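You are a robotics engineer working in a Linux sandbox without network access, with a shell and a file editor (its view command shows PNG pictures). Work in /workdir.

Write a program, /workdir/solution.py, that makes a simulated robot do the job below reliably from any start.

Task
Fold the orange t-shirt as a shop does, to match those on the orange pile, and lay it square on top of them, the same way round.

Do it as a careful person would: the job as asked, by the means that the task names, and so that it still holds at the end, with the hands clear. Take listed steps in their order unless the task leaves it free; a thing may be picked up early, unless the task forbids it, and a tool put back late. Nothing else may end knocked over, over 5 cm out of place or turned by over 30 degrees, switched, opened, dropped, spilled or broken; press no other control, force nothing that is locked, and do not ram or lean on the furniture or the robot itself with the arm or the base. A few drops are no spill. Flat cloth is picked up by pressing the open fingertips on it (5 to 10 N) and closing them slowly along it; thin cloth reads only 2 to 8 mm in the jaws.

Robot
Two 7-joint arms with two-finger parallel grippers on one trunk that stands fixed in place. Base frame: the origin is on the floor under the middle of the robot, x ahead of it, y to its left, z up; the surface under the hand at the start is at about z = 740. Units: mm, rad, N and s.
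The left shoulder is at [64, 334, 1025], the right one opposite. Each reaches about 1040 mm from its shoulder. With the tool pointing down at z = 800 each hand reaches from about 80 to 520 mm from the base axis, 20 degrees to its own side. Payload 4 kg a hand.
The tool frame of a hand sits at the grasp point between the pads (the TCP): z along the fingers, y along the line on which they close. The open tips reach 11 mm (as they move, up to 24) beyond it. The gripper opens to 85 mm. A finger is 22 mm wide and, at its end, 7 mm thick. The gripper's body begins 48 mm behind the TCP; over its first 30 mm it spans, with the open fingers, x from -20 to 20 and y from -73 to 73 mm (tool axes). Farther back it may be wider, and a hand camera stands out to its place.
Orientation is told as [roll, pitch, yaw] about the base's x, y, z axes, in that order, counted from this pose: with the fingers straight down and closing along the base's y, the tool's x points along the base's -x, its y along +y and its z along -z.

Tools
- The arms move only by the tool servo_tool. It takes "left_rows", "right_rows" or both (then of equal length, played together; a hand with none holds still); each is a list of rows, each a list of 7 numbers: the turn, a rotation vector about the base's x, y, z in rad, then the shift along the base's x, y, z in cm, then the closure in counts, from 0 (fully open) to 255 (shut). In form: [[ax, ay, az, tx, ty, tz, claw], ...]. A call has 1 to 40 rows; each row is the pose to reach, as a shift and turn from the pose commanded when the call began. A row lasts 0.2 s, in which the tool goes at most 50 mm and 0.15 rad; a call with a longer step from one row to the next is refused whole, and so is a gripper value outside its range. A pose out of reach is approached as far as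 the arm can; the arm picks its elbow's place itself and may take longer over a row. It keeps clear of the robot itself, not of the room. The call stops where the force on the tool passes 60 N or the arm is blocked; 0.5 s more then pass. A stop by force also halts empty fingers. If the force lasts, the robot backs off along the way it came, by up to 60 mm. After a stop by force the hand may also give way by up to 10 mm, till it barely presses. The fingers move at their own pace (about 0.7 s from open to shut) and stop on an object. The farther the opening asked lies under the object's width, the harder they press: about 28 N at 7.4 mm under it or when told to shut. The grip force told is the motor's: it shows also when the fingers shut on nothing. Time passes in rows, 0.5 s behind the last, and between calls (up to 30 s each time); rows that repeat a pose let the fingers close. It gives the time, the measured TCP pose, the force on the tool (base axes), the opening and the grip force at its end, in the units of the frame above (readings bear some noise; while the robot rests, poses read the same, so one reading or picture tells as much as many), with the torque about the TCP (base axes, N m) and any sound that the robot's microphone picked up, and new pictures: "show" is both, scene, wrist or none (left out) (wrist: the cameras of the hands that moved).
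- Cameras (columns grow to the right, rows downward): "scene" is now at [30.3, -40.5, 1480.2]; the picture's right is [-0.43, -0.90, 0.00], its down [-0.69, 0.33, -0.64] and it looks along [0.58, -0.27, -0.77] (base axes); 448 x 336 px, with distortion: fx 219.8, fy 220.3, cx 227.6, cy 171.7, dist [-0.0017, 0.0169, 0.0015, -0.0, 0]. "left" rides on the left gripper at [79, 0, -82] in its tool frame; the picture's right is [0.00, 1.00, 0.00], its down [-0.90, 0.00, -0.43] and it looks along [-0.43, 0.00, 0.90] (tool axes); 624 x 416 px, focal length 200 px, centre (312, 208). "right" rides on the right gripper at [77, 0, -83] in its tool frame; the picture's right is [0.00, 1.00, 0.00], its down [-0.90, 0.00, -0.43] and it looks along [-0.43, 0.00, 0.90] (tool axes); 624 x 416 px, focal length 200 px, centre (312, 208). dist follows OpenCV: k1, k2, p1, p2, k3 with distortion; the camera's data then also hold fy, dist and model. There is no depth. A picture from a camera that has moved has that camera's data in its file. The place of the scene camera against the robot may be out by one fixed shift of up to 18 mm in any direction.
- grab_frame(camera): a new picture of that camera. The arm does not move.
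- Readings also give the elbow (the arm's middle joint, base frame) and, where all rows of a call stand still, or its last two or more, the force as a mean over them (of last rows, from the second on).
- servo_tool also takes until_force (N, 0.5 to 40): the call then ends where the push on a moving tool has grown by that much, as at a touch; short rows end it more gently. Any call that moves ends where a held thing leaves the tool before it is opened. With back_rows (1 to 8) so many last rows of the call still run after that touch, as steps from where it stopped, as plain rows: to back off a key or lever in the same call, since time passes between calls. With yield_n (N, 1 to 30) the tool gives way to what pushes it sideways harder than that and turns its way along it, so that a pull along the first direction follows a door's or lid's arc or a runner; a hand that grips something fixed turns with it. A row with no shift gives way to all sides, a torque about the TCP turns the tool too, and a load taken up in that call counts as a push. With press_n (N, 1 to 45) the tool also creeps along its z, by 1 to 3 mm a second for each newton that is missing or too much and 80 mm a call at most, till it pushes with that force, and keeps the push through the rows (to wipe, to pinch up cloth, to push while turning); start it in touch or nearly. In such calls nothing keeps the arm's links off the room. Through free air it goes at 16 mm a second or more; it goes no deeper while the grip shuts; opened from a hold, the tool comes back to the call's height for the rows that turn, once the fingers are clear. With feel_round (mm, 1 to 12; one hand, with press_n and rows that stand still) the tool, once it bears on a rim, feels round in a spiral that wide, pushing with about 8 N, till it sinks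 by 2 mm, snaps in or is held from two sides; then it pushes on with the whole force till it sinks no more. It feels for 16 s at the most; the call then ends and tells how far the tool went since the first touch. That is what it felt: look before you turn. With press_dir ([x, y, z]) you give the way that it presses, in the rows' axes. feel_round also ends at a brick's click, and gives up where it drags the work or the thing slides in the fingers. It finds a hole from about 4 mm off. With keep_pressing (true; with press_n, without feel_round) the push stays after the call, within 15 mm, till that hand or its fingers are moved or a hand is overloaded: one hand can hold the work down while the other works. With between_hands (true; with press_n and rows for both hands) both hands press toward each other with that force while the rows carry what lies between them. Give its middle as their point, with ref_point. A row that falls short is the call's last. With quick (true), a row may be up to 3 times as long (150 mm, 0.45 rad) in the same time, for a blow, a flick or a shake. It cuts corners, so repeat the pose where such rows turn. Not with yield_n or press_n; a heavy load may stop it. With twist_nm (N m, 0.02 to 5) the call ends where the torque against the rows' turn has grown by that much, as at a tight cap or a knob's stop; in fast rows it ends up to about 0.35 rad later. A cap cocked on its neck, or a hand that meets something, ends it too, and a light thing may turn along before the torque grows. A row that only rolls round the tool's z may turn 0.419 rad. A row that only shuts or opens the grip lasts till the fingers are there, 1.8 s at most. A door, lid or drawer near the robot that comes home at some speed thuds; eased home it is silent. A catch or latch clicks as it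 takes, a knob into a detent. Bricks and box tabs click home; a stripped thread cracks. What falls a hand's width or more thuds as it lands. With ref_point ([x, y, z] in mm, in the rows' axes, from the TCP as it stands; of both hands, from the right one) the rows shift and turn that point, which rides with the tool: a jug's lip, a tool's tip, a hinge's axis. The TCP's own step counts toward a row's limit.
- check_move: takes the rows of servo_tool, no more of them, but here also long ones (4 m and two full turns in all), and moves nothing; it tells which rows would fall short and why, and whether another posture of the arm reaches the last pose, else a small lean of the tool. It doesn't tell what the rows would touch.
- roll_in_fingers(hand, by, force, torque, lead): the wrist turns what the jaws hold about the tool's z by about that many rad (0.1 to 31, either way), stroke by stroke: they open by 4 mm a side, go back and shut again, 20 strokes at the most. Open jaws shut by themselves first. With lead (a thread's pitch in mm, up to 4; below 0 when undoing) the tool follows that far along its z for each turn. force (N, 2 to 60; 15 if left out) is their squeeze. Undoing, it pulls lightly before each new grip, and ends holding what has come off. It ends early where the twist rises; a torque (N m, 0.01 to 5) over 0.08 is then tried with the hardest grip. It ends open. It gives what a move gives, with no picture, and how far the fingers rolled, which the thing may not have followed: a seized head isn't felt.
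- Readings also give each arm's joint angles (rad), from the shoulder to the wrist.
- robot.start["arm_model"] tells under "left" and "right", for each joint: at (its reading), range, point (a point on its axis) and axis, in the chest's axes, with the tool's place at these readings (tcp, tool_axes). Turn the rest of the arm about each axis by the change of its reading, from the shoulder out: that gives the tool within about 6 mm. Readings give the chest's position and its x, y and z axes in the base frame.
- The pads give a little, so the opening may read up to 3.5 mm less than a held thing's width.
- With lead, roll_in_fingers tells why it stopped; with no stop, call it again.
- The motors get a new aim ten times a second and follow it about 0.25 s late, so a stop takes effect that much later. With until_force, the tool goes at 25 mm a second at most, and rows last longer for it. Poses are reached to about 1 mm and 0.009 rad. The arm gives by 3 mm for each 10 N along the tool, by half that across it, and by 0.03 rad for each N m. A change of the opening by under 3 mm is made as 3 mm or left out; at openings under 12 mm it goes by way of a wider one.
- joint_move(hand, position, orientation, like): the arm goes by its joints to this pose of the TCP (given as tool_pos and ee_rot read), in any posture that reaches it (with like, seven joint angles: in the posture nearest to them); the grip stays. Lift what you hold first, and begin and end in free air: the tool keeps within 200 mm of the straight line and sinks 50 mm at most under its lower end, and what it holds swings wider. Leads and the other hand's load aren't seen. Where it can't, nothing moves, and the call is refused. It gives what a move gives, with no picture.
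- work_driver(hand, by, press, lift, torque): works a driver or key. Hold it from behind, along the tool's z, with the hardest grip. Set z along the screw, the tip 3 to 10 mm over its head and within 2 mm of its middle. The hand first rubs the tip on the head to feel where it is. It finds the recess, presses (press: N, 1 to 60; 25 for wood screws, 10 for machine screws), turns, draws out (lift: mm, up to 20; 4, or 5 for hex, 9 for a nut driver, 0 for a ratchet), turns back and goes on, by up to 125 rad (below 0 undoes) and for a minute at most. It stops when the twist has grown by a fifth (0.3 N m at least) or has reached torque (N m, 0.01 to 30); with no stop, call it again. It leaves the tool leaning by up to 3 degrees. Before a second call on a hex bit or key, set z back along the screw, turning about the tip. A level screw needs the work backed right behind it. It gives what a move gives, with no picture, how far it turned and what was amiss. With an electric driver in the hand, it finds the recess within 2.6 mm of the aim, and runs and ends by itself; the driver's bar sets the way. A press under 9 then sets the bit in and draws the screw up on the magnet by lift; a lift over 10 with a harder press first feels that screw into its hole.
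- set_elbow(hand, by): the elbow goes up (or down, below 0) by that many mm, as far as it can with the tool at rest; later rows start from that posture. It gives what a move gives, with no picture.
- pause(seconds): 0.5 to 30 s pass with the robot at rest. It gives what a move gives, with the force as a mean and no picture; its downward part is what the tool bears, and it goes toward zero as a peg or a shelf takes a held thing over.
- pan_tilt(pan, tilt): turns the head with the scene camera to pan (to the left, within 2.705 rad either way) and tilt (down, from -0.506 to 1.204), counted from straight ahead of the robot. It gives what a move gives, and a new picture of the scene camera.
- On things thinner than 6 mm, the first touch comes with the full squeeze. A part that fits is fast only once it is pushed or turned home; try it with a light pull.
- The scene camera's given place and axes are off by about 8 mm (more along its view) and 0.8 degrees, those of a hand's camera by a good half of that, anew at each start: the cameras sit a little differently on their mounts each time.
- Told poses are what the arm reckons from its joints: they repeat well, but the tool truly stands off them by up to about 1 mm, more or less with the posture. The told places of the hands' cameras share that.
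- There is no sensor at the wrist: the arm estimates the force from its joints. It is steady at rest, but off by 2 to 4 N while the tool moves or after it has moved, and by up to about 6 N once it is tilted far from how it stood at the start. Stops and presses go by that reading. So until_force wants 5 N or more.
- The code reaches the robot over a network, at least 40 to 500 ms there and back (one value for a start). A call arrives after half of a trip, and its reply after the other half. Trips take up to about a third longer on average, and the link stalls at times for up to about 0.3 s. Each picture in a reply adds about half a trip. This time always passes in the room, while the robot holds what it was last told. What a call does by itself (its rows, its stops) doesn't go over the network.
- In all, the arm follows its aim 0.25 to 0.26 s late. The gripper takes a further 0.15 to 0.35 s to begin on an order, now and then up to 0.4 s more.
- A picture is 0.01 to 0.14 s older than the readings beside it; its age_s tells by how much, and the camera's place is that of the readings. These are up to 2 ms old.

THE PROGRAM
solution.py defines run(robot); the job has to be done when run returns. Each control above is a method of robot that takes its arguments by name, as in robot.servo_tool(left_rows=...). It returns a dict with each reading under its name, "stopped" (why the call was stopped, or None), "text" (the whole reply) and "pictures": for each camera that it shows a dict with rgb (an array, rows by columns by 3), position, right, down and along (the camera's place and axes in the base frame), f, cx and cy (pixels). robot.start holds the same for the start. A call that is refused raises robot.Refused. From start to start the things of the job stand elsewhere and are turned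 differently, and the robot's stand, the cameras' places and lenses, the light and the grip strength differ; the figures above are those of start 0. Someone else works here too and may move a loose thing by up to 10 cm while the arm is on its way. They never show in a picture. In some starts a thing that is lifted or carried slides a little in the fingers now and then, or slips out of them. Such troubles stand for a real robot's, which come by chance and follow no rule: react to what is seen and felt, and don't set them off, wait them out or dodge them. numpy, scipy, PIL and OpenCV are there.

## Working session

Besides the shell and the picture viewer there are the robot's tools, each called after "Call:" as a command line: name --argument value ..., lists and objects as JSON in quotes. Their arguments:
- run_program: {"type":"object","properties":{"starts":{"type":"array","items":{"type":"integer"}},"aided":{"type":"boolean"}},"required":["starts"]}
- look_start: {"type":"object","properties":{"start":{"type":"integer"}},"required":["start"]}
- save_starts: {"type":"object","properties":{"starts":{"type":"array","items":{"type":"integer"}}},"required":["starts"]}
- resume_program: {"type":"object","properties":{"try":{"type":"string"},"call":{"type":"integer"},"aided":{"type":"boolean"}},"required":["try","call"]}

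Start 0 reads:
time: 0.0
left_tool_pos: [376.0, -24.3, 1114.2]
left_ee_rot: [0.0, 0.0, 0.0]
left_force: [0.0, 0.0, 0.0]
left_wrist_torque: [0.0, 0.0, 0.0]
left_finger_gap: 85.0
left_gripper_force: 0.0
left_joint angles: [0.826, 0.391, -0.023, 1.148, 0.007, 1.602, 2.295]
left_elbow: [173.0, 216.2, 1413.7]
right_tool_pos: [390.0, -488.9, 1114.8]
right_ee_rot: [0.0, 0.004, -0.002]
right_force: [0.0, 0.0, 0.0]
right_wrist_torque: [0.0, 0.0, 0.0]
right_finger_gap: 85.0
right_gripper_force: 0.2
right_joint angles: [0.031, 0.129, 0.567, 1.515, -0.068, 1.52, -2.608]
right_elbow: [117.9, -334.9, 1441.9]
chest position: [-0.0, 0.0, 1024.7]
chest axes: [[1.0, -0.0004, 0.0], [0.0004, 1.0, 0.0], [0.0, 0.0, 1.0]]
head pan, tilt: [-0.44, 0.871]
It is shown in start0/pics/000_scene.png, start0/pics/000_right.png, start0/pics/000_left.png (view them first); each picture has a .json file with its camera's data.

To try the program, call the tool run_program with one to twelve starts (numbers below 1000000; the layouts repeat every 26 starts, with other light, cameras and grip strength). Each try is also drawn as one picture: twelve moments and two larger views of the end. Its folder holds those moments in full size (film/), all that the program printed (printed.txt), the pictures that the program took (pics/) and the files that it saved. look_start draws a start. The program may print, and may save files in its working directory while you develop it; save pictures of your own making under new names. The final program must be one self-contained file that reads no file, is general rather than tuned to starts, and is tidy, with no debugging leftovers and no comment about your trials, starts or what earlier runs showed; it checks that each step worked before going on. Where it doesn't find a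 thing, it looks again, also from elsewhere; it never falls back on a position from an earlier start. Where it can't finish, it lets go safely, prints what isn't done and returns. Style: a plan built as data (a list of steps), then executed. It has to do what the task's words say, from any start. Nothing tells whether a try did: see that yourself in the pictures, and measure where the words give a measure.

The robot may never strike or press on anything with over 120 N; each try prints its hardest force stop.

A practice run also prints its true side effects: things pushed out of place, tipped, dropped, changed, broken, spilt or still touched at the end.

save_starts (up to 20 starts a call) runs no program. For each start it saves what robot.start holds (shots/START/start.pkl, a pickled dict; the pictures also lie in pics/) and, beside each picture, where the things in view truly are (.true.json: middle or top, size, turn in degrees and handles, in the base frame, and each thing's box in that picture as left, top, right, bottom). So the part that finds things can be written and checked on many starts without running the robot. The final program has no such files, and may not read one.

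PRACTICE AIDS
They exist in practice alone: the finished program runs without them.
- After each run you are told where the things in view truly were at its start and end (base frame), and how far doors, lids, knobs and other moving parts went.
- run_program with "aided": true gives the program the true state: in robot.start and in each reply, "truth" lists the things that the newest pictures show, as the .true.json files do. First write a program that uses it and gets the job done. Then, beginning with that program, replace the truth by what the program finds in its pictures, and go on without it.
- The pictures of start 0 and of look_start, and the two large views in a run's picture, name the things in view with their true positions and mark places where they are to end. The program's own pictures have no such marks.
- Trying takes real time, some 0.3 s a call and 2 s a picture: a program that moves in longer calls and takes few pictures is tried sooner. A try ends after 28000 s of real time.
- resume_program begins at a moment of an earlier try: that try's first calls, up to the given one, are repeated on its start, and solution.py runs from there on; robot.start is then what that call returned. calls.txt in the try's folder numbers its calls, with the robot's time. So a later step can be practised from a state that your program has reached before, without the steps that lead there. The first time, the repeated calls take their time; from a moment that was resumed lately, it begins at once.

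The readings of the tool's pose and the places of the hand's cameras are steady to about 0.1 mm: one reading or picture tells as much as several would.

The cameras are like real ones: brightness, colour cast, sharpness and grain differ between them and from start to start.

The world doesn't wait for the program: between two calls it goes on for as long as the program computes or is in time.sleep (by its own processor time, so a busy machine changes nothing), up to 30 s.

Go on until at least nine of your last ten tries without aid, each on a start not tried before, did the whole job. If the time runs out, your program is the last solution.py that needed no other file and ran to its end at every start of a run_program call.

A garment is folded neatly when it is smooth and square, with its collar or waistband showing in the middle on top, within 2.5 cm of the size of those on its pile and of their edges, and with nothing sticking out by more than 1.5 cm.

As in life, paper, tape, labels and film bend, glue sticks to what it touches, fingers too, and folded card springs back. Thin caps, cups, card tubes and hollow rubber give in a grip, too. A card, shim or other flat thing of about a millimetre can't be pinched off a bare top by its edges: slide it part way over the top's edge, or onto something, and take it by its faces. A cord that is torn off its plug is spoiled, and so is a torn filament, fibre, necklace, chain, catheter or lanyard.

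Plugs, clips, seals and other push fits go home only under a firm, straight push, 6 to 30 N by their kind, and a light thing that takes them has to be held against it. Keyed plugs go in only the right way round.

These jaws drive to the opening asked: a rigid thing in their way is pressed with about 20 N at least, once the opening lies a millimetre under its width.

```bash
cd /workdir; ls -laR . | head -50; cat start0/pics/*.json; nproc; free -g; python3 -V
```

```text
.:
total 16
drwxr-xr-x  4 agent agent 4096 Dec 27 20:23 .
drwxr-xr-x 22 root  root  4096 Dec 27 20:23 ..
drwxr-xr-x  2 agent agent 4096 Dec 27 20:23 pics
drwxr-xr-x  3 agent agent 4096 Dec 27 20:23 start0

./pics:
total 8
drwxr-xr-x 2 agent agent 4096 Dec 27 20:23 .
drwxr-xr-x 4 agent agent 4096 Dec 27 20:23 ..

./start0:
total 12
drwxr-xr-x 3 agent agent 4096 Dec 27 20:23 .
drwxr-xr-x 4 agent agent 4096 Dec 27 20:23 ..
drwxr-xr-x 2 agent agent 4096 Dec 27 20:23 pics

./start0/pics:
total 888
drwxr-xr-x 2 agent agent   4096 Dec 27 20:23 .
drwxr-xr-x 3 agent agent   4096 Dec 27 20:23 ..
-rw-r--r-- 1 agent agent    195 Jan  1  1970 000_left.json
-rw-r--r-- 1 agent agent 383848 Jan  1  1970 000_left.png
-rw-r--r-- 1 agent agent    193 Jan  1  1970 000_right.json
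-rw-r--r-- 1 agent agent 305977 Jan  1  1970 000_right.png
-rw-r--r-- 1 agent agent    272 Jan  1  1970 000_scene.json
-rw-r--r-- 1 agent agent 196457 Jan  1  1970 000_scene.png
{"position": [297.3, -24.4, 1196.3], "right": [-0.0003, 1.0, -0.0007], "down": [0.9023, 0.0006, 0.4312], "along": [0.4312, -0.0005, -0.9023], "f": 200.0, "cx": 312.0, "cy": 208.0, "age_s": 0.038}{"position": [313.0, -488.2, 1198.1], "right": [0.0023, 1.0, 0.0006], "down": [0.9038, -0.0023, 0.428], "along": [0.428, -0.0005, -0.9038], "f": 200.0, "cx": 312.0, "cy": 208.0, "age_s": 0.046}{"position": [30.3, -40.5, 1480.2], "right": [-0.4256, -0.9049, 0.0], "down": [-0.6925, 0.3257, -0.6437], "along": [0.5825, -0.2739, -0.7653], "f": 219.8, "cx": 227.6, "cy": 171.7, "fy": 220.3, "dist": [-0.0017, 0.0169, 0.0015, -0.0, 0], "model": "radial", "age_s": 0.029}2
               total        used        free      shared  buff/cache   available
Mem:               3           0           3           0           0           3
Swap:              0           0           0
Python 3.13.15
```

View /workdir/start0/pics/000_scene.png

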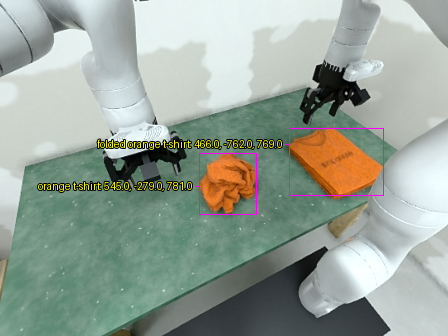

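View /workdir/start0/pics/000_right.png

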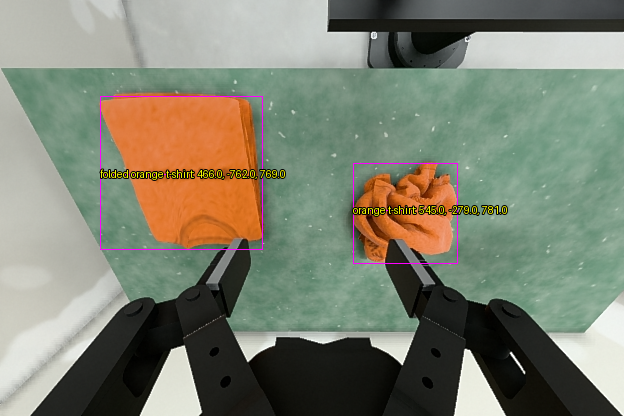

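View /workdir/start0/pics/000_left.png

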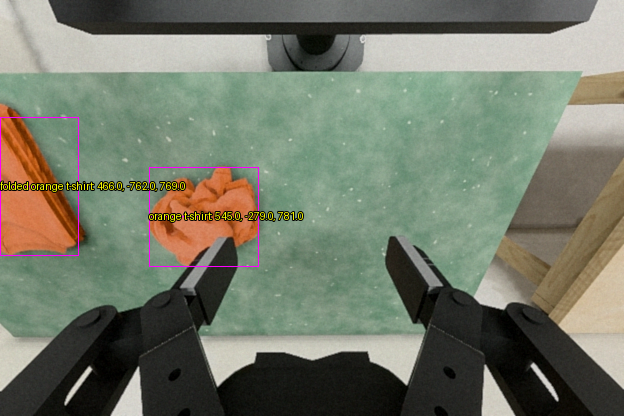

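Call:
save_starts --starts '[0,1,2,3,4,5,6,7,8,9,10,11,12,13,14,15,16,17,18,19]'

```text
shots/0: start.pkl, pics/000_scene.true.json, pics/000_right.true.json, pics/000_left.true.json
shots/1: start.pkl, pics/000_scene.true.json, pics/000_right.true.json, pics/000_left.true.json
shots/2: start.pkl, pics/000_scene.true.json, pics/000_right.true.json, pics/000_left.true.json
shots/3: start.pkl, pics/000_scene.true.json, pics/000_right.true.json, pics/000_left.true.json
shots/4: start.pkl, pics/000_scene.true.json, pics/000_right.true.json, pics/000_left.true.json
shots/5: start.pkl, pics/000_scene.true.json, pics/000_right.true.json, pics/000_left.true.json
shots/6: start.pkl, pics/000_scene.true.json, pics/000_right.true.json, pics/000_left.true.json
shots/7: start.pkl, pics/000_scene.true.json, pics/000_right.true.json, pics/000_left.true.json
shots/8: start.pkl, pics/000_scene.true.json, pics/000_right.true.json, pics/000_left.true.json
shots/9: start.pkl, pics/000_scene.true.json, pics/000_right.true.json, pics/000_left.true.json
shots/10: start.pkl, pics/000_scene.true.json, pics/000_right.true.json, pics/000_left.true.json
shots/11: start.pkl, pics/000_scene.true.json, pics/000_right.true.json, pics/000_left.true.json
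shots/12: start.pkl, pics/000_scene.true.json, pics/000_right.true.json, pics/000_left.true.json
shots/13: start.pkl, pics/000_scene.true.json, pics/000_right.true.json, pics/000_left.true.json
shots/14: start.pkl, pics/000_scene.true.json, pics/000_right.true.json, pics/000_left.true.json
shots/15: start.pkl, pics/000_scene.true.json, pics/000_right.true.json, pics/000_left.true.json
shots/16: start.pkl, pics/000_scene.true.json, pics/000_right.true.json, pics/000_left.true.json
shots/17: start.pkl, pics/000_scene.true.json, pics/000_right.true.json, pics/000_left.true.json
shots/18: start.pkl, pics/000_scene.true.json, pics/000_right.true.json, pics/000_left.true.json
shots/19: start.pkl, pics/000_scene.true.json, pics/000_right.true.json, pics/000_left.true.json
```

Call:
look_start --start 1

```text
time: 0.0
left_tool_pos: [374.6, -30.8, 1033.9]
left_ee_rot: [0.0, 0.002, 0.0]
left_force: [0.0, 0.0, 0.0]
left_wrist_torque: [0.0, 0.0, 0.0]
left_finger_gap: 85.2
left_gripper_force: 0.0
left_joint angles: [0.908, 0.419, 0.091, 1.365, -0.038, 1.361, 2.325]
left_elbow: [170.0, 198.2, 1409.0]
right_tool_pos: [405.0, -421.1, 1036.5]
right_ee_rot: [0.0, 0.0, 0.0]
right_force: [0.0, 0.0, 0.0]
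right_wrist_torque: [0.0, 0.0, 0.0]
right_finger_gap: 85.2
right_gripper_force: 0.1
right_joint angles: [0.852, 0.41, 1.555, 1.773, -0.417, 1.379, -2.354]
right_elbow: [183.0, -207.1, 1408.0]
chest position: [0.0, -0.1, 1024.9]
chest axes: [[1.0, -0.0004, 0.0], [0.0004, 1.0, 0.0], [0.0, 0.0, 1.0]]
head pan, tilt: [-0.339, 0.942]
pictures: runs/002_start1/pics/000_scene.png, runs/002_start1/pics/000_right.png, runs/002_start1/pics/000_left.png
```

Call:
save_starts --starts '[20,21,22,23,24,25,26,27,28,29,52,53]'

```text
shots/20: start.pkl, pics/000_scene.true.json, pics/000_right.true.json, pics/000_left.true.json
shots/21: start.pkl, pics/000_scene.true.json, pics/000_right.true.json, pics/000_left.true.json
shots/22: start.pkl, pics/000_scene.true.json, pics/000_right.true.json, pics/000_left.true.json
shots/23: start.pkl, pics/000_scene.true.json, pics/000_right.true.json, pics/000_left.true.json
shots/24: start.pkl, pics/000_scene.true.json, pics/000_right.true.json, pics/000_left.true.json
shots/25: start.pkl, pics/000_scene.true.json, pics/000_right.true.json, pics/000_left.true.json
shots/26: start.pkl, pics/000_scene.true.json, pics/000_right.true.json, pics/000_left.true.json
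shots/27: start.pkl, pics/000_scene.true.json, pics/000_right.true.json, pics/000_left.true.json
shots/28: start.pkl, pics/000_scene.true.json, pics/000_right.true.json, pics/000_left.true.json
shots/29: start.pkl, pics/000_scene.true.json, pics/000_right.true.json, pics/000_left.true.json
shots/52: start.pkl, pics/000_scene.true.json, pics/000_right.true.json, pics/000_left.true.json
shots/53: start.pkl, pics/000_scene.true.json, pics/000_right.true.json, pics/000_left.true.json
```

```bash
cd /workdir; cat shots/0/pics/*.true.json; echo; python3 -c "
import pickle,pprint
d=pickle.load(open('shots/0/start.pkl','rb'))
for k,v in d.items():
    if k=='pictures':
        for c,p in v.items(): print(c,{a:(b if a!='rgb' else b.shape) for a,b in p.items()})
    else: print(k,repr(v))
"; pip list 2>/dev/null; which gcc g++ cc clang
```

```text
{"time_s": 0.0, "things": [{"name": "orange t-shirt", "centre": [545.0, -279.0, 781.0], "corners": [[509.0, -387.0, 769.0], [683.0, -308.0, 742.0], [573.0, -163.0, 747.0], [416.0, -211.0, 752.0]], "top_z": 881.0, "own_corners": [[420.0, -210.0, 742.0], [549.0, -261.0, 741.0], [445.0, -338.0, 743.0], [492.0, -188.0, 741.0]], "lies_open": 0.13, "neck": [680.0, -315.0, 749.0], "box": [149, 167, 258, 266]}, {"name": "folded orange t-shirt", "centre": [466.0, -762.0, 769.0], "size": [286.0, 372.0, 20.0], "yaw": -89.0, "tilt": 0, "foot_top_z": [760.0, 779.0], "box": [0, 117, 78, 255]}]}{"time_s": 0.0, "things": [{"name": "orange t-shirt", "centre": [545.0, -279.0, 781.0], "corners": [[509.0, -387.0, 769.0], [683.0, -308.0, 742.0], [573.0, -163.0, 747.0], [416.0, -211.0, 752.0]], "top_z": 881.0, "own_corners": [[420.0, -210.0, 742.0], [549.0, -261.0, 741.0], [445.0, -338.0, 743.0], [492.0, -188.0, 741.0]], "lies_open": 0.13, "neck": [680.0, -315.0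, 749.0], "box": [353, 163, 457, 263]}, {"name": "folded orange t-shirt", "centre": [466.0, -762.0, 769.0], "size": [286.0, 372.0, 20.0], "yaw": -89.0, "tilt": 0, "foot_top_z": [760.0, 779.0], "box": [100, 96, 262, 249]}]}{"time_s": 0.0, "things": [{"name": "orange t-shirt", "centre": [545.0, -279.0, 781.0], "corners": [[509.0, -387.0, 769.0], [683.0, -308.0, 742.0], [573.0, -163.0, 747.0], [416.0, -211.0, 752.0]], "top_z": 881.0, "own_corners": [[420.0, -210.0, 742.0], [549.0, -261.0, 741.0], [445.0, -338.0, 743.0], [492.0, -188.0, 741.0]], "lies_open": 0.13, "neck": [680.0, -315.0, 749.0], "box": [199, 153, 256, 214]}, {"name": "folded orange t-shirt", "centre": [466.0, -762.0, 769.0], "size": [286.0, 372.0, 20.0], "yaw": -89.0, "tilt": 0, "foot_top_z": [760.0, 779.0], "box": [289, 128, 383, 195]}]}
stopped None
text 'time: 0.0\nleft_tool_pos: [376.0, -24.3, 1114.2]\nleft_ee_rot: [0.0, 0.0, 0.0]\nleft_force: [0.0, 0.0, 0.0]\nleft_wrist_torque: [0.0, 0.0, 0.0]\nleft_finger_gap: 85.0\nleft_gripper_force: 0.0\nleft_joint angles: [0.826, 0.391, -0.023, 1.148, 0.007, 1.602, 2.295]\nleft_elbow: [173.0, 216.2, 1413.7]\nright_tool_pos: [390.0, -488.9, 1114.8]\nright_ee_rot: [0.0, 0.004, -0.002]\nright_force: [0.0, 0.0, 0.0]\nright_wrist_torque: [0.0, 0.0, 0.0]\nright_finger_gap: 85.0\nright_gripper_force: 0.2\nright_joint angles: [0.031, 0.129, 0.567, 1.515, -0.068, 1.52, -2.608]\nright_elbow: [117.9, -334.9, 1441.9]\nchest position: [-0.0, 0.0, 1024.7]\nchest axes: [[1.0, -0.0004, 0.0], [0.0004, 1.0, 0.0], [0.0, 0.0, 1.0]]\nhead pan, tilt: [-0.44, 0.871]'
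time 0.0
left_tool_pos [376.0, -24.3, 1114.2]
left_ee_rot [0.0, 0.0, 0.0]
left_force [0.0, 0.0, 0.0]
left_wrist_torque [0.0, 0.0, 0.0]
left_finger_gap 85.0
left_gripper_force 0.0
left_joint angles [0.826, 0.391, -0.023, 1.148, 0.007, 1.602, 2.295]
left_elbow [173.0, 216.2, 1413.7]
right_tool_pos [390.0, -488.9, 1114.8]
right_ee_rot [0.0, 0.004, -0.002]
right_force [0.0, 0.0, 0.0]
right_wrist_torque [0.0, 0.0, 0.0]
right_finger_gap 85.0
right_gripper_force 0.2
right_joint angles [0.031, 0.129, 0.567, 1.515, -0.068, 1.52, -2.608]
right_elbow [117.9, -334.9, 1441.9]
chest position [-0.0, 0.0, 1024.7]
chest axes [[1.0, -0.0004, 0.0], [0.0004, 1.0, 0.0], [0.0, 0.0, 1.0]]
head pan, tilt [-0.44, 0.871]
scene {'position': array([  30.3,  -40.5, 1480.2]), 'right': array([-0.4256, -0.9049,  0.    ]), 'down': array([-0.6925,  0.3257, -0.6437]), 'along': array([ 0.5825, -0.2739, -0.7653]), 'f': 219.8, 'cx': 227.6, 'cy': 171.7, 'fy': 220.3, 'dist': array([-0.0017,  0.0169,  0.0015, -0.    ,  0.    ]), 'model': 'radial', 'age_s': 0.029, 'rgb': (336, 448, 3)}
right {'position': array([ 313. , -488.2, 1198.1]), 'right': array([2.3e-03, 1.0e+00, 6.0e-04]), 'down': array([ 0.9038, -0.0023,  0.428 ]), 'along': array([ 4.280e-01, -5.000e-04, -9.038e-01]), 'f': 200.0, 'cx': 312.0, 'cy': 208.0, 'age_s': 0.046, 'rgb': (416, 624, 3)}
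left {'position': array([ 297.3,  -24.4, 1196.3]), 'right': array([-3.e-04,  1.e+00, -7.e-04]), 'down': array([9.023e-01, 6.000e-04, 4.312e-01]), 'along': array([ 4.312e-01, -5.000e-04, -9.023e-01]), 'f': 200.0, 'cx': 312.0, 'cy': 208.0, 'age_s': 0.038, 'rgb': (416, 624, 3)}
arm_model {'left': {'at': [0.82589, 0.39148, -0.02182, 1.1479, 0.00785, 1.60186, 2.29476], 'range': [[-3.05433, 3.05433], [-2.19911, 2.19911], [-3.05433, 3.05433], [0.03491, 2.53073], [-3.05433, 3.05433], [-2.04204, 2.04204], [-3.05433, 3.05433]], 'point': [[60.0, 330.0, -128.4], [64.0, 333.6, 0.0], [123.0, 279.0, 194.5], [172.7, 215.7, 389.0], [306.0, 55.6, 395.6], [376.1, -23.8, 399.0], [376.0, -24.1, 231.5]], 'axis': [[0.0, 0.0, -1.0], [0.7351, 0.6779, 0.0], [0.2586, -0.2805, 0.9244], [0.7487, 0.6629, -0.0084], [0.6628, -0.7482, 0.0316], [0.7486, 0.6631, -0.0005], [0.0, -0.0008, -1.0]], 'slides': [False, False, False, False, False, False, False], 'tcp': [376.0, -24.2, 89.5], 'tool_axes': [[-1.0, -0.001, 0.0], [-0.001, 1.0, -0.0008], [0.0, -0.0008, -1.0]]}, 'right': {'at': [0.03211, 0.12933, 0.56741, 1.51529, -0.06824, 1.52018, -2.60787], 'range': [[-3.05433, 3.05433], [-2.19911, 2.19911], [-3.05433, 3.05433], [0.03491, 2.53073], [-3.05433, 3.05433], [-2.04204, 2.04204], [-3.05433, 3.05433]], 'point': [[60.0, -330.0, -128.4], [60.2, -335.4, 0.0], [87.5, -340.9, 208.6], [117.8, -334.5, 416.8], [300.1, -435.2, 405.2], [391.2, -489.0, 399.5], [390.7, -488.8, 232.1]], 'axis': [[0.0, 0.0, 1.0], [-0.032, 0.9995, 0.0], [-0.1289, -0.0041, -0.9917], [0.5056, 0.86, -0.0693], [-0.8589, 0.5093, 0.0536], [0.51, 0.8602, -0.0012], [0.0032, -0.0005, 1.0]], 'slides': [False, False, False, False, False, False, False], 'tcp': [390.3, -488.7, 90.0], 'tool_axes': [[-1.0, 0.0015, 0.0032], [0.0015, 1.0, 0.0005], [-0.0032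, 0.0005, -1.0]]}}which: no gcc in (/usr/local/sbin:/usr/local/bin:/usr/sbin:/usr/bin:/sbin:/bin)
which: no g++ in (/usr/local/sbin:/usr/local/bin:/usr/sbin:/usr/bin:/sbin:/bin)
which: no cc in (/usr/local/sbin:/usr/local/bin:/usr/sbin:/usr/bin:/sbin:/bin)
which: no clang in (/usr/local/sbin:/usr/local/bin:/usr/sbin:/usr/bin:/sbin:/bin)
```

```bash
cd /workdir; python3 -c "
import sys,pkgutil
print([m.name for m in pkgutil.iter_modules() if 'site-packages' in str(m.module_finder) or 'dist-packages' in str(m.module_finder)])
import numpy,scipy,cv2,PIL;print(numpy.__version__,scipy.__version__,cv2.__version__,PIL.__version__)
"; lscpu | head -30; df -h /workdir /tmp
cat > /tmp/m.py <<'E'
import pickle,json,numpy as np,cv2,glob
ims=[]
for s in list(range(30))+[52,53]:
    d=pickle.load(open(f'shots/{s}/start.pkl','rb'))
    th={}
    for f in glob.glob(f'shots/{s}/pics/*.true.json'):
        for t in json.load(open(f))['things']: th[t['name']+str(t['centre'])]=t
    print(s,d['left_tool_pos'],d['right_tool_pos'],d['head pan, tilt'])
    for t in th.values():
        print('    ',{k:v for k,v in t.items() if k not in('box','corners','own_corners')})
    ims.append(cv2.putText(d['pictures']['scene']['rgb'][:,:,::-1].copy(),str(s),(5,25),0,0.9,(0,0,255),2))
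for k in range(2):
    cv2.imwrite(f'/tmp/m{k}.png',np.vstack([np.hstack(ims[k*16+i*4:k*16+i*4+4]) for i in range(4)]))
E
python3 /tmp/m.py
```

```text
['OpenGL', 'PIL', 'absl', 'etils', 'fsspec', 'glfw', 'importlib_resources', 'mujoco', 'numpy', 'scipy', 'typing_extensions', 'zipp']
2.3.5 1.16.1 4.12.0 12.3.0
Filesystem      Size  Used Avail Use% Mounted on
/dev/vda        252G  1.4G   80G   2% /
/dev/vda        252G  1.4G   80G   2% /
0 [376.0, -24.3, 1114.2] [390.0, -488.9, 1114.8] [-0.44, 0.871]
     {'name': 'orange t-shirt', 'centre': [545.0, -279.0, 781.0], 'top_z': 881.0, 'lies_open': 0.13, 'neck': [680.0, -315.0, 749.0]}
     {'name': 'folded orange t-shirt', 'centre': [466.0, -762.0, 769.0], 'size': [286.0, 372.0, 20.0], 'yaw': -89.0, 'tilt': 0, 'foot_top_z': [760.0, 779.0]}
1 [374.6, -30.8, 1033.9] [405.0, -421.1, 1036.5] [-0.339, 0.942]
     {'name': 'orange t-shirt', 'centre': [539.0, -140.0, 781.0], 'top_z': 881.0, 'lies_open': 0.13, 'neck': [678.0, -162.0, 749.0]}
     {'name': 'folded orange t-shirt', 'centre': [466.0, -662.0, 769.0], 'size': [286.0, 372.0, 20.0], 'yaw': -89.0, 'tilt': 0, 'foot_top_z': [760.0, 779.0]}
     {'name': 'folded orange t-shirt', 'centre': [472.0, -658.0, 749.0], 'size': [286.0, 372.0, 20.0], 'yaw': -91.0, 'tilt': 0, 'foot_top_z': [736.0, 762.0]}
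2 [375.1, -32.0, 1019.8] [487.2, -559.8, 1044.6] [-0.527, 0.864]
     {'name': 'orange t-shirt', 'centre': [518.0, -369.0, 781.0], 'top_z': 881.0, 'lies_open': 0.13, 'neck': [642.0, -433.0, 749.0]}
     {'name': 'folded orange t-shirt', 'centre': [516.0, -763.0, 769.0], 'size': [286.0, 372.0, 20.0], 'yaw': -89.0, 'tilt': 0, 'foot_top_z': [760.0, 779.0]}
     {'name': 'folded orange t-shirt', 'centre': [522.0, -758.0, 749.0], 'size': [286.0, 372.0, 20.0], 'yaw': -91.0, 'tilt': 0, 'foot_top_z': [736.0, 762.0]}
3 [373.8, 46.5, 1056.6] [437.1, -323.8, 1080.0] [-0.192, 0.867]
     {'name': 'orange t-shirt', 'centre': [611.0, -128.0, 781.0], 'top_z': 881.0, 'lies_open': 0.13, 'neck': [743.0, -79.0, 749.0]}
4 [398.8, 425.8, 1097.4] [374.5, 37.7, 1081.4] [0.831, 0.833]
     {'name': 'orange t-shirt', 'centre': [420.0, 573.0, 781.0], 'top_z': 881.0, 'lies_open': 0.13, 'neck': [554.0, 617.0, 749.0]}
     {'name': 'folded orange t-shirt', 'centre': [417.0, 88.0, 769.0], 'size': [286.0, 372.0, 20.0], 'yaw': -89.0, 'tilt': 0, 'foot_top_z': [760.0, 779.0]}
     {'name': 'folded orange t-shirt', 'centre': [422.0, 92.0, 749.0], 'size': [286.0, 372.0, 20.0], 'yaw': -91.0, 'tilt': 0, 'foot_top_z': [736.0, 762.0]}
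5 [375.7, 16.3, 1058.8] [497.4, -405.2, 1083.8] [-0.199, 0.881]
     {'name': 'orange t-shirt', 'centre': [593.0, -156.0, 781.0], 'top_z': 881.0, 'lies_open': 0.13, 'neck': [726.0, -199.0, 749.0]}
     {'name': 'folded orange t-shirt', 'centre': [516.0, -663.0, 769.0], 'size': [286.0, 372.0, 20.0], 'yaw': -89.0, 'tilt': 0, 'foot_top_z': [760.0, 779.0]}
     {'name': 'folded orange t-shirt', 'centre': [522.0, -658.0, 749.0], 'size': [286.0, 372.0, 20.0], 'yaw': -91.0, 'tilt': 0, 'foot_top_z': [736.0, 762.0]}
6 [507.5, 580.9, 1053.3] [372.4, 51.0, 1035.4] [0.382, 0.766]
     {'name': 'orange t-shirt', 'centre': [645.0, 393.0, 781.0], 'top_z': 881.0, 'lies_open': 0.13, 'neck': [783.0, 365.0, 749.0]}
     {'name': 'folded orange t-shirt', 'centre': [566.0, -63.0, 769.0], 'size': [286.0, 372.0, 20.0], 'yaw': -89.0, 'tilt': 0, 'foot_top_z': [760.0, 779.0]}
     {'name': 'folded orange t-shirt', 'centre': [572.0, -58.0, 749.0], 'size': [286.0, 372.0, 20.0], 'yaw': -91.0, 'tilt': 0, 'foot_top_z': [736.0, 762.0]}
7 [427.1, 171.3, 1059.3] [432.9, -154.9, 1074.2] [0.511, 1.141]
     {'name': 'orange t-shirt', 'centre': [449.0, 61.0, 781.0], 'top_z': 881.0, 'lies_open': 0.13, 'neck': [589.0, 70.0, 749.0]}
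     {'name': 'folded orange t-shirt', 'centre': [466.0, -462.0, 769.0], 'size': [286.0, 372.0, 20.0], 'yaw': -89.0, 'tilt': 0, 'foot_top_z': [760.0, 779.0]}
     {'name': 'folded orange t-shirt', 'centre': [472.0, -458.0, 749.0], 'size': [286.0, 372.0, 20.0], 'yaw': -91.0, 'tilt': 0, 'foot_top_z': [736.0, 762.0]}
8 [334.8, 515.0, 1108.2] [376.4, 14.3, 1062.7] [0.639, 0.991]
     {'name': 'orange t-shirt', 'centre': [489.0, 350.0, 781.0], 'top_z': 881.0, 'lies_open': 0.13, 'neck': [629.0, 357.0, 749.0]}
     {'name': 'folded orange t-shirt', 'centre': [416.0, -112.0, 769.0], 'size': [286.0, 372.0, 20.0], 'yaw': -89.0, 'tilt': 0, 'foot_top_z': [760.0, 779.0]}
     {'name': 'folded orange t-shirt', 'centre': [422.0, -108.0, 749.0], 'size': [286.0, 372.0, 20.0], 'yaw': -91.0, 'tilt': 0, 'foot_top_z': [736.0, 762.0]}
9 [434.3, 149.0, 1090.3] [403.5, -220.5, 1106.6] [0.412, 0.799]
     {'name': 'orange t-shirt', 'centre': [540.0, 31.0, 781.0], 'top_z': 881.0, 'lies_open': 0.13, 'neck': [680.0, 24.0, 749.0]}
     {'name': 'folded orange t-shirt', 'centre': [466.0, -462.0, 769.0], 'size': [286.0, 372.0, 20.0], 'yaw': -89.0, 'tilt': 0, 'foot_top_z': [760.0, 779.0]}
     {'name': 'folded orange t-shirt', 'centre': [472.0, -458.0, 749.0], 'size': [286.0, 372.0, 20.0], 'yaw': -91.0, 'tilt': 0, 'foot_top_z': [736.0, 762.0]}
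10 [376.5, 12.2, 1058.0] [464.9, -520.9, 1066.0] [-0.342, 0.902]
     {'name': 'orange t-shirt', 'centre': [553.0, -179.0, 781.0], 'top_z': 881.0, 'lies_open': 0.13, 'neck': [693.0, -169.0, 749.0]}
     {'name': 'folded orange t-shirt', 'centre': [466.0, -662.0, 769.0], 'size': [286.0, 372.0, 20.0], 'yaw': -89.0, 'tilt': 0, 'foot_top_z': [760.0, 779.0]}
     {'name': 'folded orange t-shirt', 'centre': [472.0, -658.0, 749.0], 'size': [286.0, 372.0, 20.0], 'yaw': -91.0, 'tilt': 0, 'foot_top_z': [736.0, 762.0]}
11 [499.5, 543.9, 1034.6] [372.1, 58.0, 992.1] [0.869, 0.738]
     {'name': 'orange t-shirt', 'centre': [521.0, 429.0, 781.0], 'top_z': 881.0, 'lies_open': 0.13, 'neck': [658.0, 396.0, 749.0]}
     {'name': 'folded orange t-shirt', 'centre': [466.0, -62.0, 769.0], 'size': [286.0, 372.0, 20.0], 'yaw': -89.0, 'tilt': 0, 'foot_top_z': [760.0, 779.0]}
     {'name': 'folded orange t-shirt', 'centre': [472.0, -58.0, 749.0], 'size': [286.0, 372.0, 20.0], 'yaw': -91.0, 'tilt': 0, 'foot_top_z': [736.0, 762.0]}
12 [375.7, 31.2, 1026.5] [446.2, -440.3, 1049.0] [-0.295, 0.826]
     {'name': 'orange t-shirt', 'centre': [648.0, -216.0, 781.0], 'top_z': 881.0, 'lies_open': 0.13, 'neck': [788.0, -231.0, 749.0]}
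     {'name': 'folded orange t-shirt', 'centre': [566.0, -712.0, 769.0], 'size': [286.0, 372.0, 20.0], 'yaw': -89.0, 'tilt': 0, 'foot_top_z': [760.0, 779.0]}
     {'name': 'folded orange t-shirt', 'centre': [572.0, -708.0, 749.0], 'size': [286.0, 372.0, 20.0], 'yaw': -91.0, 'tilt': 0, 'foot_top_z': [736.0, 762.0]}
13 [447.0, 108.8, 1094.4] [465.2, -281.5, 1044.1] [-0.136, 0.948]
     {'name': 'orange t-shirt', 'centre': [504.0, -94.0, 781.0], 'top_z': 881.0, 'lies_open': 0.13, 'neck': [629.0, -158.0, 749.0]}
     {'name': 'folded orange t-shirt', 'centre': [516.0, -513.0, 769.0], 'size': [286.0, 372.0, 20.0], 'yaw': -89.0, 'tilt': 0, 'foot_top_z': [760.0, 779.0]}
     {'name': 'folded orange t-shirt', 'centre': [522.0, -508.0, 749.0], 'size': [286.0, 372.0, 20.0], 'yaw': -91.0, 'tilt': 0, 'foot_top_z': [736.0, 762.0]}
14 [374.3, -38.5, 1095.5] [498.5, -594.4, 1054.0] [-0.679, 1.108]
     {'name': 'orange t-shirt', 'centre': [479.0, -248.0, 781.0], 'top_z': 881.0, 'lies_open': 0.13, 'neck': [611.0, -199.0, 749.0]}
     {'name': 'folded orange t-shirt', 'centre': [416.0, -762.0, 769.0], 'size': [286.0, 372.0, 20.0], 'yaw': -89.0, 'tilt': 0, 'foot_top_z': [760.0, 779.0]}
     {'name': 'folded orange t-shirt', 'centre': [422.0, -758.0, 749.0], 'size': [286.0, 372.0, 20.0], 'yaw': -91.0, 'tilt': 0, 'foot_top_z': [736.0, 762.0]}
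15 [543.4, -5.2, 1089.1] [403.5, -530.8, 1019.8] [-0.506, 0.812]
     {'name': 'orange t-shirt', 'centre': [600.0, -373.0, 781.0], 'top_z': 881.0, 'lies_open': 0.13, 'neck': [735.0, -411.0, 749.0]}
     {'name': 'folded orange t-shirt', 'centre': [516.0, -813.0, 769.0], 'size': [286.0, 372.0, 20.0], 'yaw': -89.0, 'tilt': 0, 'foot_top_z': [760.0, 779.0]}
     {'name': 'folded orange t-shirt', 'centre': [522.0, -808.0, 749.0], 'size': [286.0, 372.0, 20.0], 'yaw': -91.0, 'tilt': 0, 'foot_top_z': [736.0, 762.0]}
16 [484.6, 246.5, 1019.0] [511.6, -183.7, 1027.6] [-0.105, 0.937]
     {'name': 'orange t-shirt', 'centre': [529.0, -21.0, 781.0], 'top_z': 881.0, 'lies_open': 0.13, 'neck': [653.0, -88.0, 749.0]}
     {'name': 'folded orange t-shirt', 'centre': [466.0, -462.0, 769.0], 'size': [286.0, 372.0, 20.0], 'yaw': -89.0, 'tilt': 0, 'foot_top_z': [760.0, 779.0]}
     {'name': 'folded orange t-shirt', 'centre': [472.0, -458.0, 749.0], 'size': [286.0, 372.0, 20.0], 'yaw': -91.0, 'tilt': 0, 'foot_top_z': [736.0, 762.0]}
17 [379.9, 551.0, 1109.1] [451.1, 88.4, 1065.5] [0.909, 0.887]
     {'name': 'orange t-shirt', 'centre': [487.0, 498.0, 781.0], 'top_z': 881.0, 'lies_open': 0.13, 'neck': [627.0, 494.0, 749.0]}
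     {'name': 'folded orange t-shirt', 'centre': [516.0, -13.0, 769.0], 'size': [286.0, 372.0, 20.0], 'yaw': -89.0, 'tilt': 0, 'foot_top_z': [760.0, 779.0]}
     {'name': 'folded orange t-shirt', 'centre': [522.0, -8.0, 749.0], 'size': [286.0, 372.0, 20.0], 'yaw': -91.0, 'tilt': 0, 'foot_top_z': [736.0, 762.0]}
18 [453.7, -74.3, 1051.7] [396.0, -486.0, 1108.8] [-0.737, 1.072]
     {'name': 'orange t-shirt', 'centre': [481.0, -326.0, 781.0], 'top_z': 881.0, 'lies_open': 0.13, 'neck': [621.0, -342.0, 749.0]}
     {'name': 'folded orange t-shirt', 'centre': [416.0, -762.0, 769.0], 'size': [286.0, 372.0, 20.0], 'yaw': -89.0, 'tilt': 0, 'foot_top_z': [760.0, 779.0]}
19 [436.4, 324.7, 1071.1] [439.3, -136.7, 1090.6] [0.267, 0.977]
     {'name': 'orange t-shirt', 'centre': [553.0, 111.0, 781.0], 'top_z': 881.0, 'lies_open': 0.13, 'neck': [691.0, 83.0, 749.0]}
     {'name': 'folded orange t-shirt', 'centre': [466.0, -362.0, 769.0], 'size': [286.0, 372.0, 20.0], 'yaw': -89.0, 'tilt': 0, 'foot_top_z': [760.0, 779.0]}
     {'name': 'folded orange t-shirt', 'centre': [472.0, -358.0, 749.0], 'size': [286.0, 372.0, 20.0], 'yaw': -91.0, 'tilt': 0, 'foot_top_z': [736.0, 762.0]}
20 [376.1, -8.0, 1023.2] [476.9, -528.8, 1015.0] [-0.86, 0.981]
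     {'name': 'orange t-shirt', 'centre': [421.0, -482.0, 781.0], 'top_z': 881.0, 'lies_open': 0.13, 'neck': [559.0, -511.0, 749.0]}
21 [484.0, 247.3, 1025.6] [433.8, -154.0, 1056.2] [0.103, 0.958]
     {'name': 'orange t-shirt', 'centre': [513.0, 13.0, 781.0], 'top_z': 881.0, 'lies_open': 0.13, 'neck': [652.0, 38.0, 749.0]}
     {'name': 'folded orange t-shirt', 'centre': [516.0, -412.0, 769.0], 'size': [286.0, 372.0, 20.0], 'yaw': -89.0, 'tilt': 0, 'foot_top_z': [760.0, 779.0]}
     {'name': 'folded orange t-shirt', 'centre': [522.0, -408.0, 749.0], 'size': [286.0, 372.0, 20.0], 'yaw': -91.0, 'tilt': 0, 'foot_top_z': [736.0, 762.0]}
22 [540.3, -57.6, 1066.1] [407.8, -533.4, 1104.8] [-0.648, 0.911]
     {'name': 'orange t-shirt', 'centre': [418.0, -404.0, 781.0], 'top_z': 881.0, 'lies_open': 0.13, 'neck': [555.0, -435.0, 749.0]}
     {'name': 'folded orange t-shirt', 'centre': [416.0, -812.0, 769.0], 'size': [286.0, 372.0, 20.0], 'yaw': -89.0, 'tilt': 0, 'foot_top_z': [760.0, 779.0]}
     {'name': 'folded orange t-shirt', 'centre': [422.0, -808.0, 749.0], 'size': [286.0, 372.0, 20.0], 'yaw': -91.0, 'tilt': 0, 'foot_top_z': [736.0, 762.0]}
23 [376.9, 10.3, 1040.6] [449.8, -462.1, 1059.2] [-0.571, 1.018]
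     {'name': 'orange t-shirt', 'centre': [490.0, -189.0, 781.0], 'top_z': 881.0, 'lies_open': 0.13, 'neck': [629.0, -167.0, 749.0]}
     {'name': 'folded orange t-shirt', 'centre': [466.0, -712.0, 769.0], 'size': [286.0, 372.0, 20.0], 'yaw': -89.0, 'tilt': 0, 'foot_top_z': [760.0, 779.0]}
     {'name': 'folded orange t-shirt', 'centre': [472.0, -708.0, 749.0], 'size': [286.0, 372.0, 20.0], 'yaw': -91.0, 'tilt': 0, 'foot_top_z': [736.0, 762.0]}
24 [450.9, -90.1, 1085.2] [410.2, -474.5, 1078.6] [-0.672, 0.965]
     {'name': 'orange t-shirt', 'centre': [394.0, -300.0, 781.0], 'top_z': 881.0, 'lies_open': 0.13, 'neck': [526.0, -350.0, 749.0]}
     {'name': 'folded orange t-shirt', 'centre': [416.0, -712.0, 769.0], 'size': [286.0, 372.0, 20.0], 'yaw': -89.0, 'tilt': 0, 'foot_top_z': [760.0, 779.0]}
     {'name': 'folded orange t-shirt', 'centre': [422.0, -708.0, 749.0], 'size': [286.0, 372.0, 20.0], 'yaw': -91.0, 'tilt': 0, 'foot_top_z': [736.0, 762.0]}
25 [536.6, -85.4, 1015.1] [393.7, -464.5, 1103.7] [-0.443, 0.791]
     {'name': 'orange t-shirt', 'centre': [653.0, -336.0, 781.0], 'top_z': 881.0, 'lies_open': 0.13, 'neck': [778.0, -401.0, 749.0]}
26 [455.7, -61.0, 1122.2] [354.1, -502.4, 1031.6] [-0.639, 0.972]
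     {'name': 'orange t-shirt', 'centre': [545.0, -279.0, 781.0], 'top_z': 881.0, 'lies_open': 0.13, 'neck': [680.0, -315.0, 749.0]}
     {'name': 'folded orange t-shirt', 'centre': [466.0, -762.0, 769.0], 'size': [286.0, 372.0, 20.0], 'yaw': -89.0, 'tilt': 0, 'foot_top_z': [760.0, 779.0]}
     {'name': 'folded orange t-shirt', 'centre': [472.0, -758.0, 749.0], 'size': [286.0, 372.0, 20.0], 'yaw': -91.0, 'tilt': 0, 'foot_top_z': [736.0, 762.0]}
27 [374.6, -32.4, 1034.1] [439.5, -455.0, 1121.8] [-0.265, 0.92]
     {'name': 'orange t-shirt', 'centre': [539.0, -140.0, 781.0], 'top_z': 881.0, 'lies_open': 0.13, 'neck': [678.0, -162.0, 749.0]}
     {'name': 'folded orange t-shirt', 'centre': [466.0, -662.0, 769.0], 'size': [286.0, 372.0, 20.0], 'yaw': -89.0, 'tilt': 0, 'foot_top_z': [760.0, 779.0]}
     {'name': 'folded orange t-shirt', 'centre': [472.0, -658.0, 749.0], 'size': [286.0, 372.0, 20.0], 'yaw': -91.0, 'tilt': 0, 'foot_top_z': [736.0, 762.0]}
28 [540.4, -54.2, 1088.0] [333.3, -491.1, 1091.3] [-0.545, 0.866]
     {'name': 'orange t-shirt', 'centre': [518.0, -369.0, 781.0], 'top_z': 881.0, 'lies_open': 0.13, 'neck': [642.0, -433.0, 749.0]}
29 [374.8, 30.3, 1053.5] [486.0, -392.7, 1057.8] [-0.225, 0.88]
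     {'name': 'orange t-shirt', 'centre': [611.0, -128.0, 781.0], 'top_z': 881.0, 'lies_open': 0.13, 'neck': [743.0, -79.0, 749.0]}
     {'name': 'folded orange t-shirt', 'centre': [616.0, -613.0, 769.0], 'size': [286.0, 372.0, 20.0], 'yaw': -89.0, 'tilt': 0, 'foot_top_z': [760.0, 779.0]}
     {'name': 'folded orange t-shirt', 'centre': [622.0, -608.0, 749.0], 'size': [286.0, 372.0, 20.0], 'yaw': -91.0, 'tilt': 0, 'foot_top_z': [736.0, 762.0]}
52 [451.2, -90.6, 1077.3] [462.8, -578.7, 1028.4] [-0.367, 0.887]
     {'name': 'orange t-shirt', 'centre': [545.0, -279.0, 781.0], 'top_z': 881.0, 'lies_open': 0.13, 'neck': [680.0, -315.0, 749.0]}
     {'name': 'folded orange t-shirt', 'centre': [466.0, -762.0, 769.0], 'size': [286.0, 372.0, 20.0], 'yaw': -89.0, 'tilt': 0, 'foot_top_z': [760.0, 779.0]}
     {'name': 'folded orange t-shirt', 'centre': [472.0, -758.0, 749.0], 'size': [286.0, 372.0, 20.0], 'yaw': -91.0, 'tilt': 0, 'foot_top_z': [736.0, 762.0]}
53 [542.2, 31.9, 1062.6] [455.3, -431.3, 1122.4] [-0.216, 0.911]
     {'name': 'orange t-shirt', 'centre': [539.0, -140.0, 781.0], 'top_z': 881.0, 'lies_open': 0.13, 'neck': [678.0, -162.0, 749.0]}
     {'name': 'folded orange t-shirt', 'centre': [466.0, -662.0, 769.0], 'size': [286.0, 372.0, 20.0], 'yaw': -89.0, 'tilt': 0, 'foot_top_z': [760.0, 779.0]}
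     {'name': 'folded orange t-shirt', 'centre': [472.0, -658.0, 749.0], 'size': [286.0, 372.0, 20.0], 'yaw': -91.0, 'tilt': 0, 'foot_top_z': [736.0, 762.0]}bash: lscpu: command not found
```

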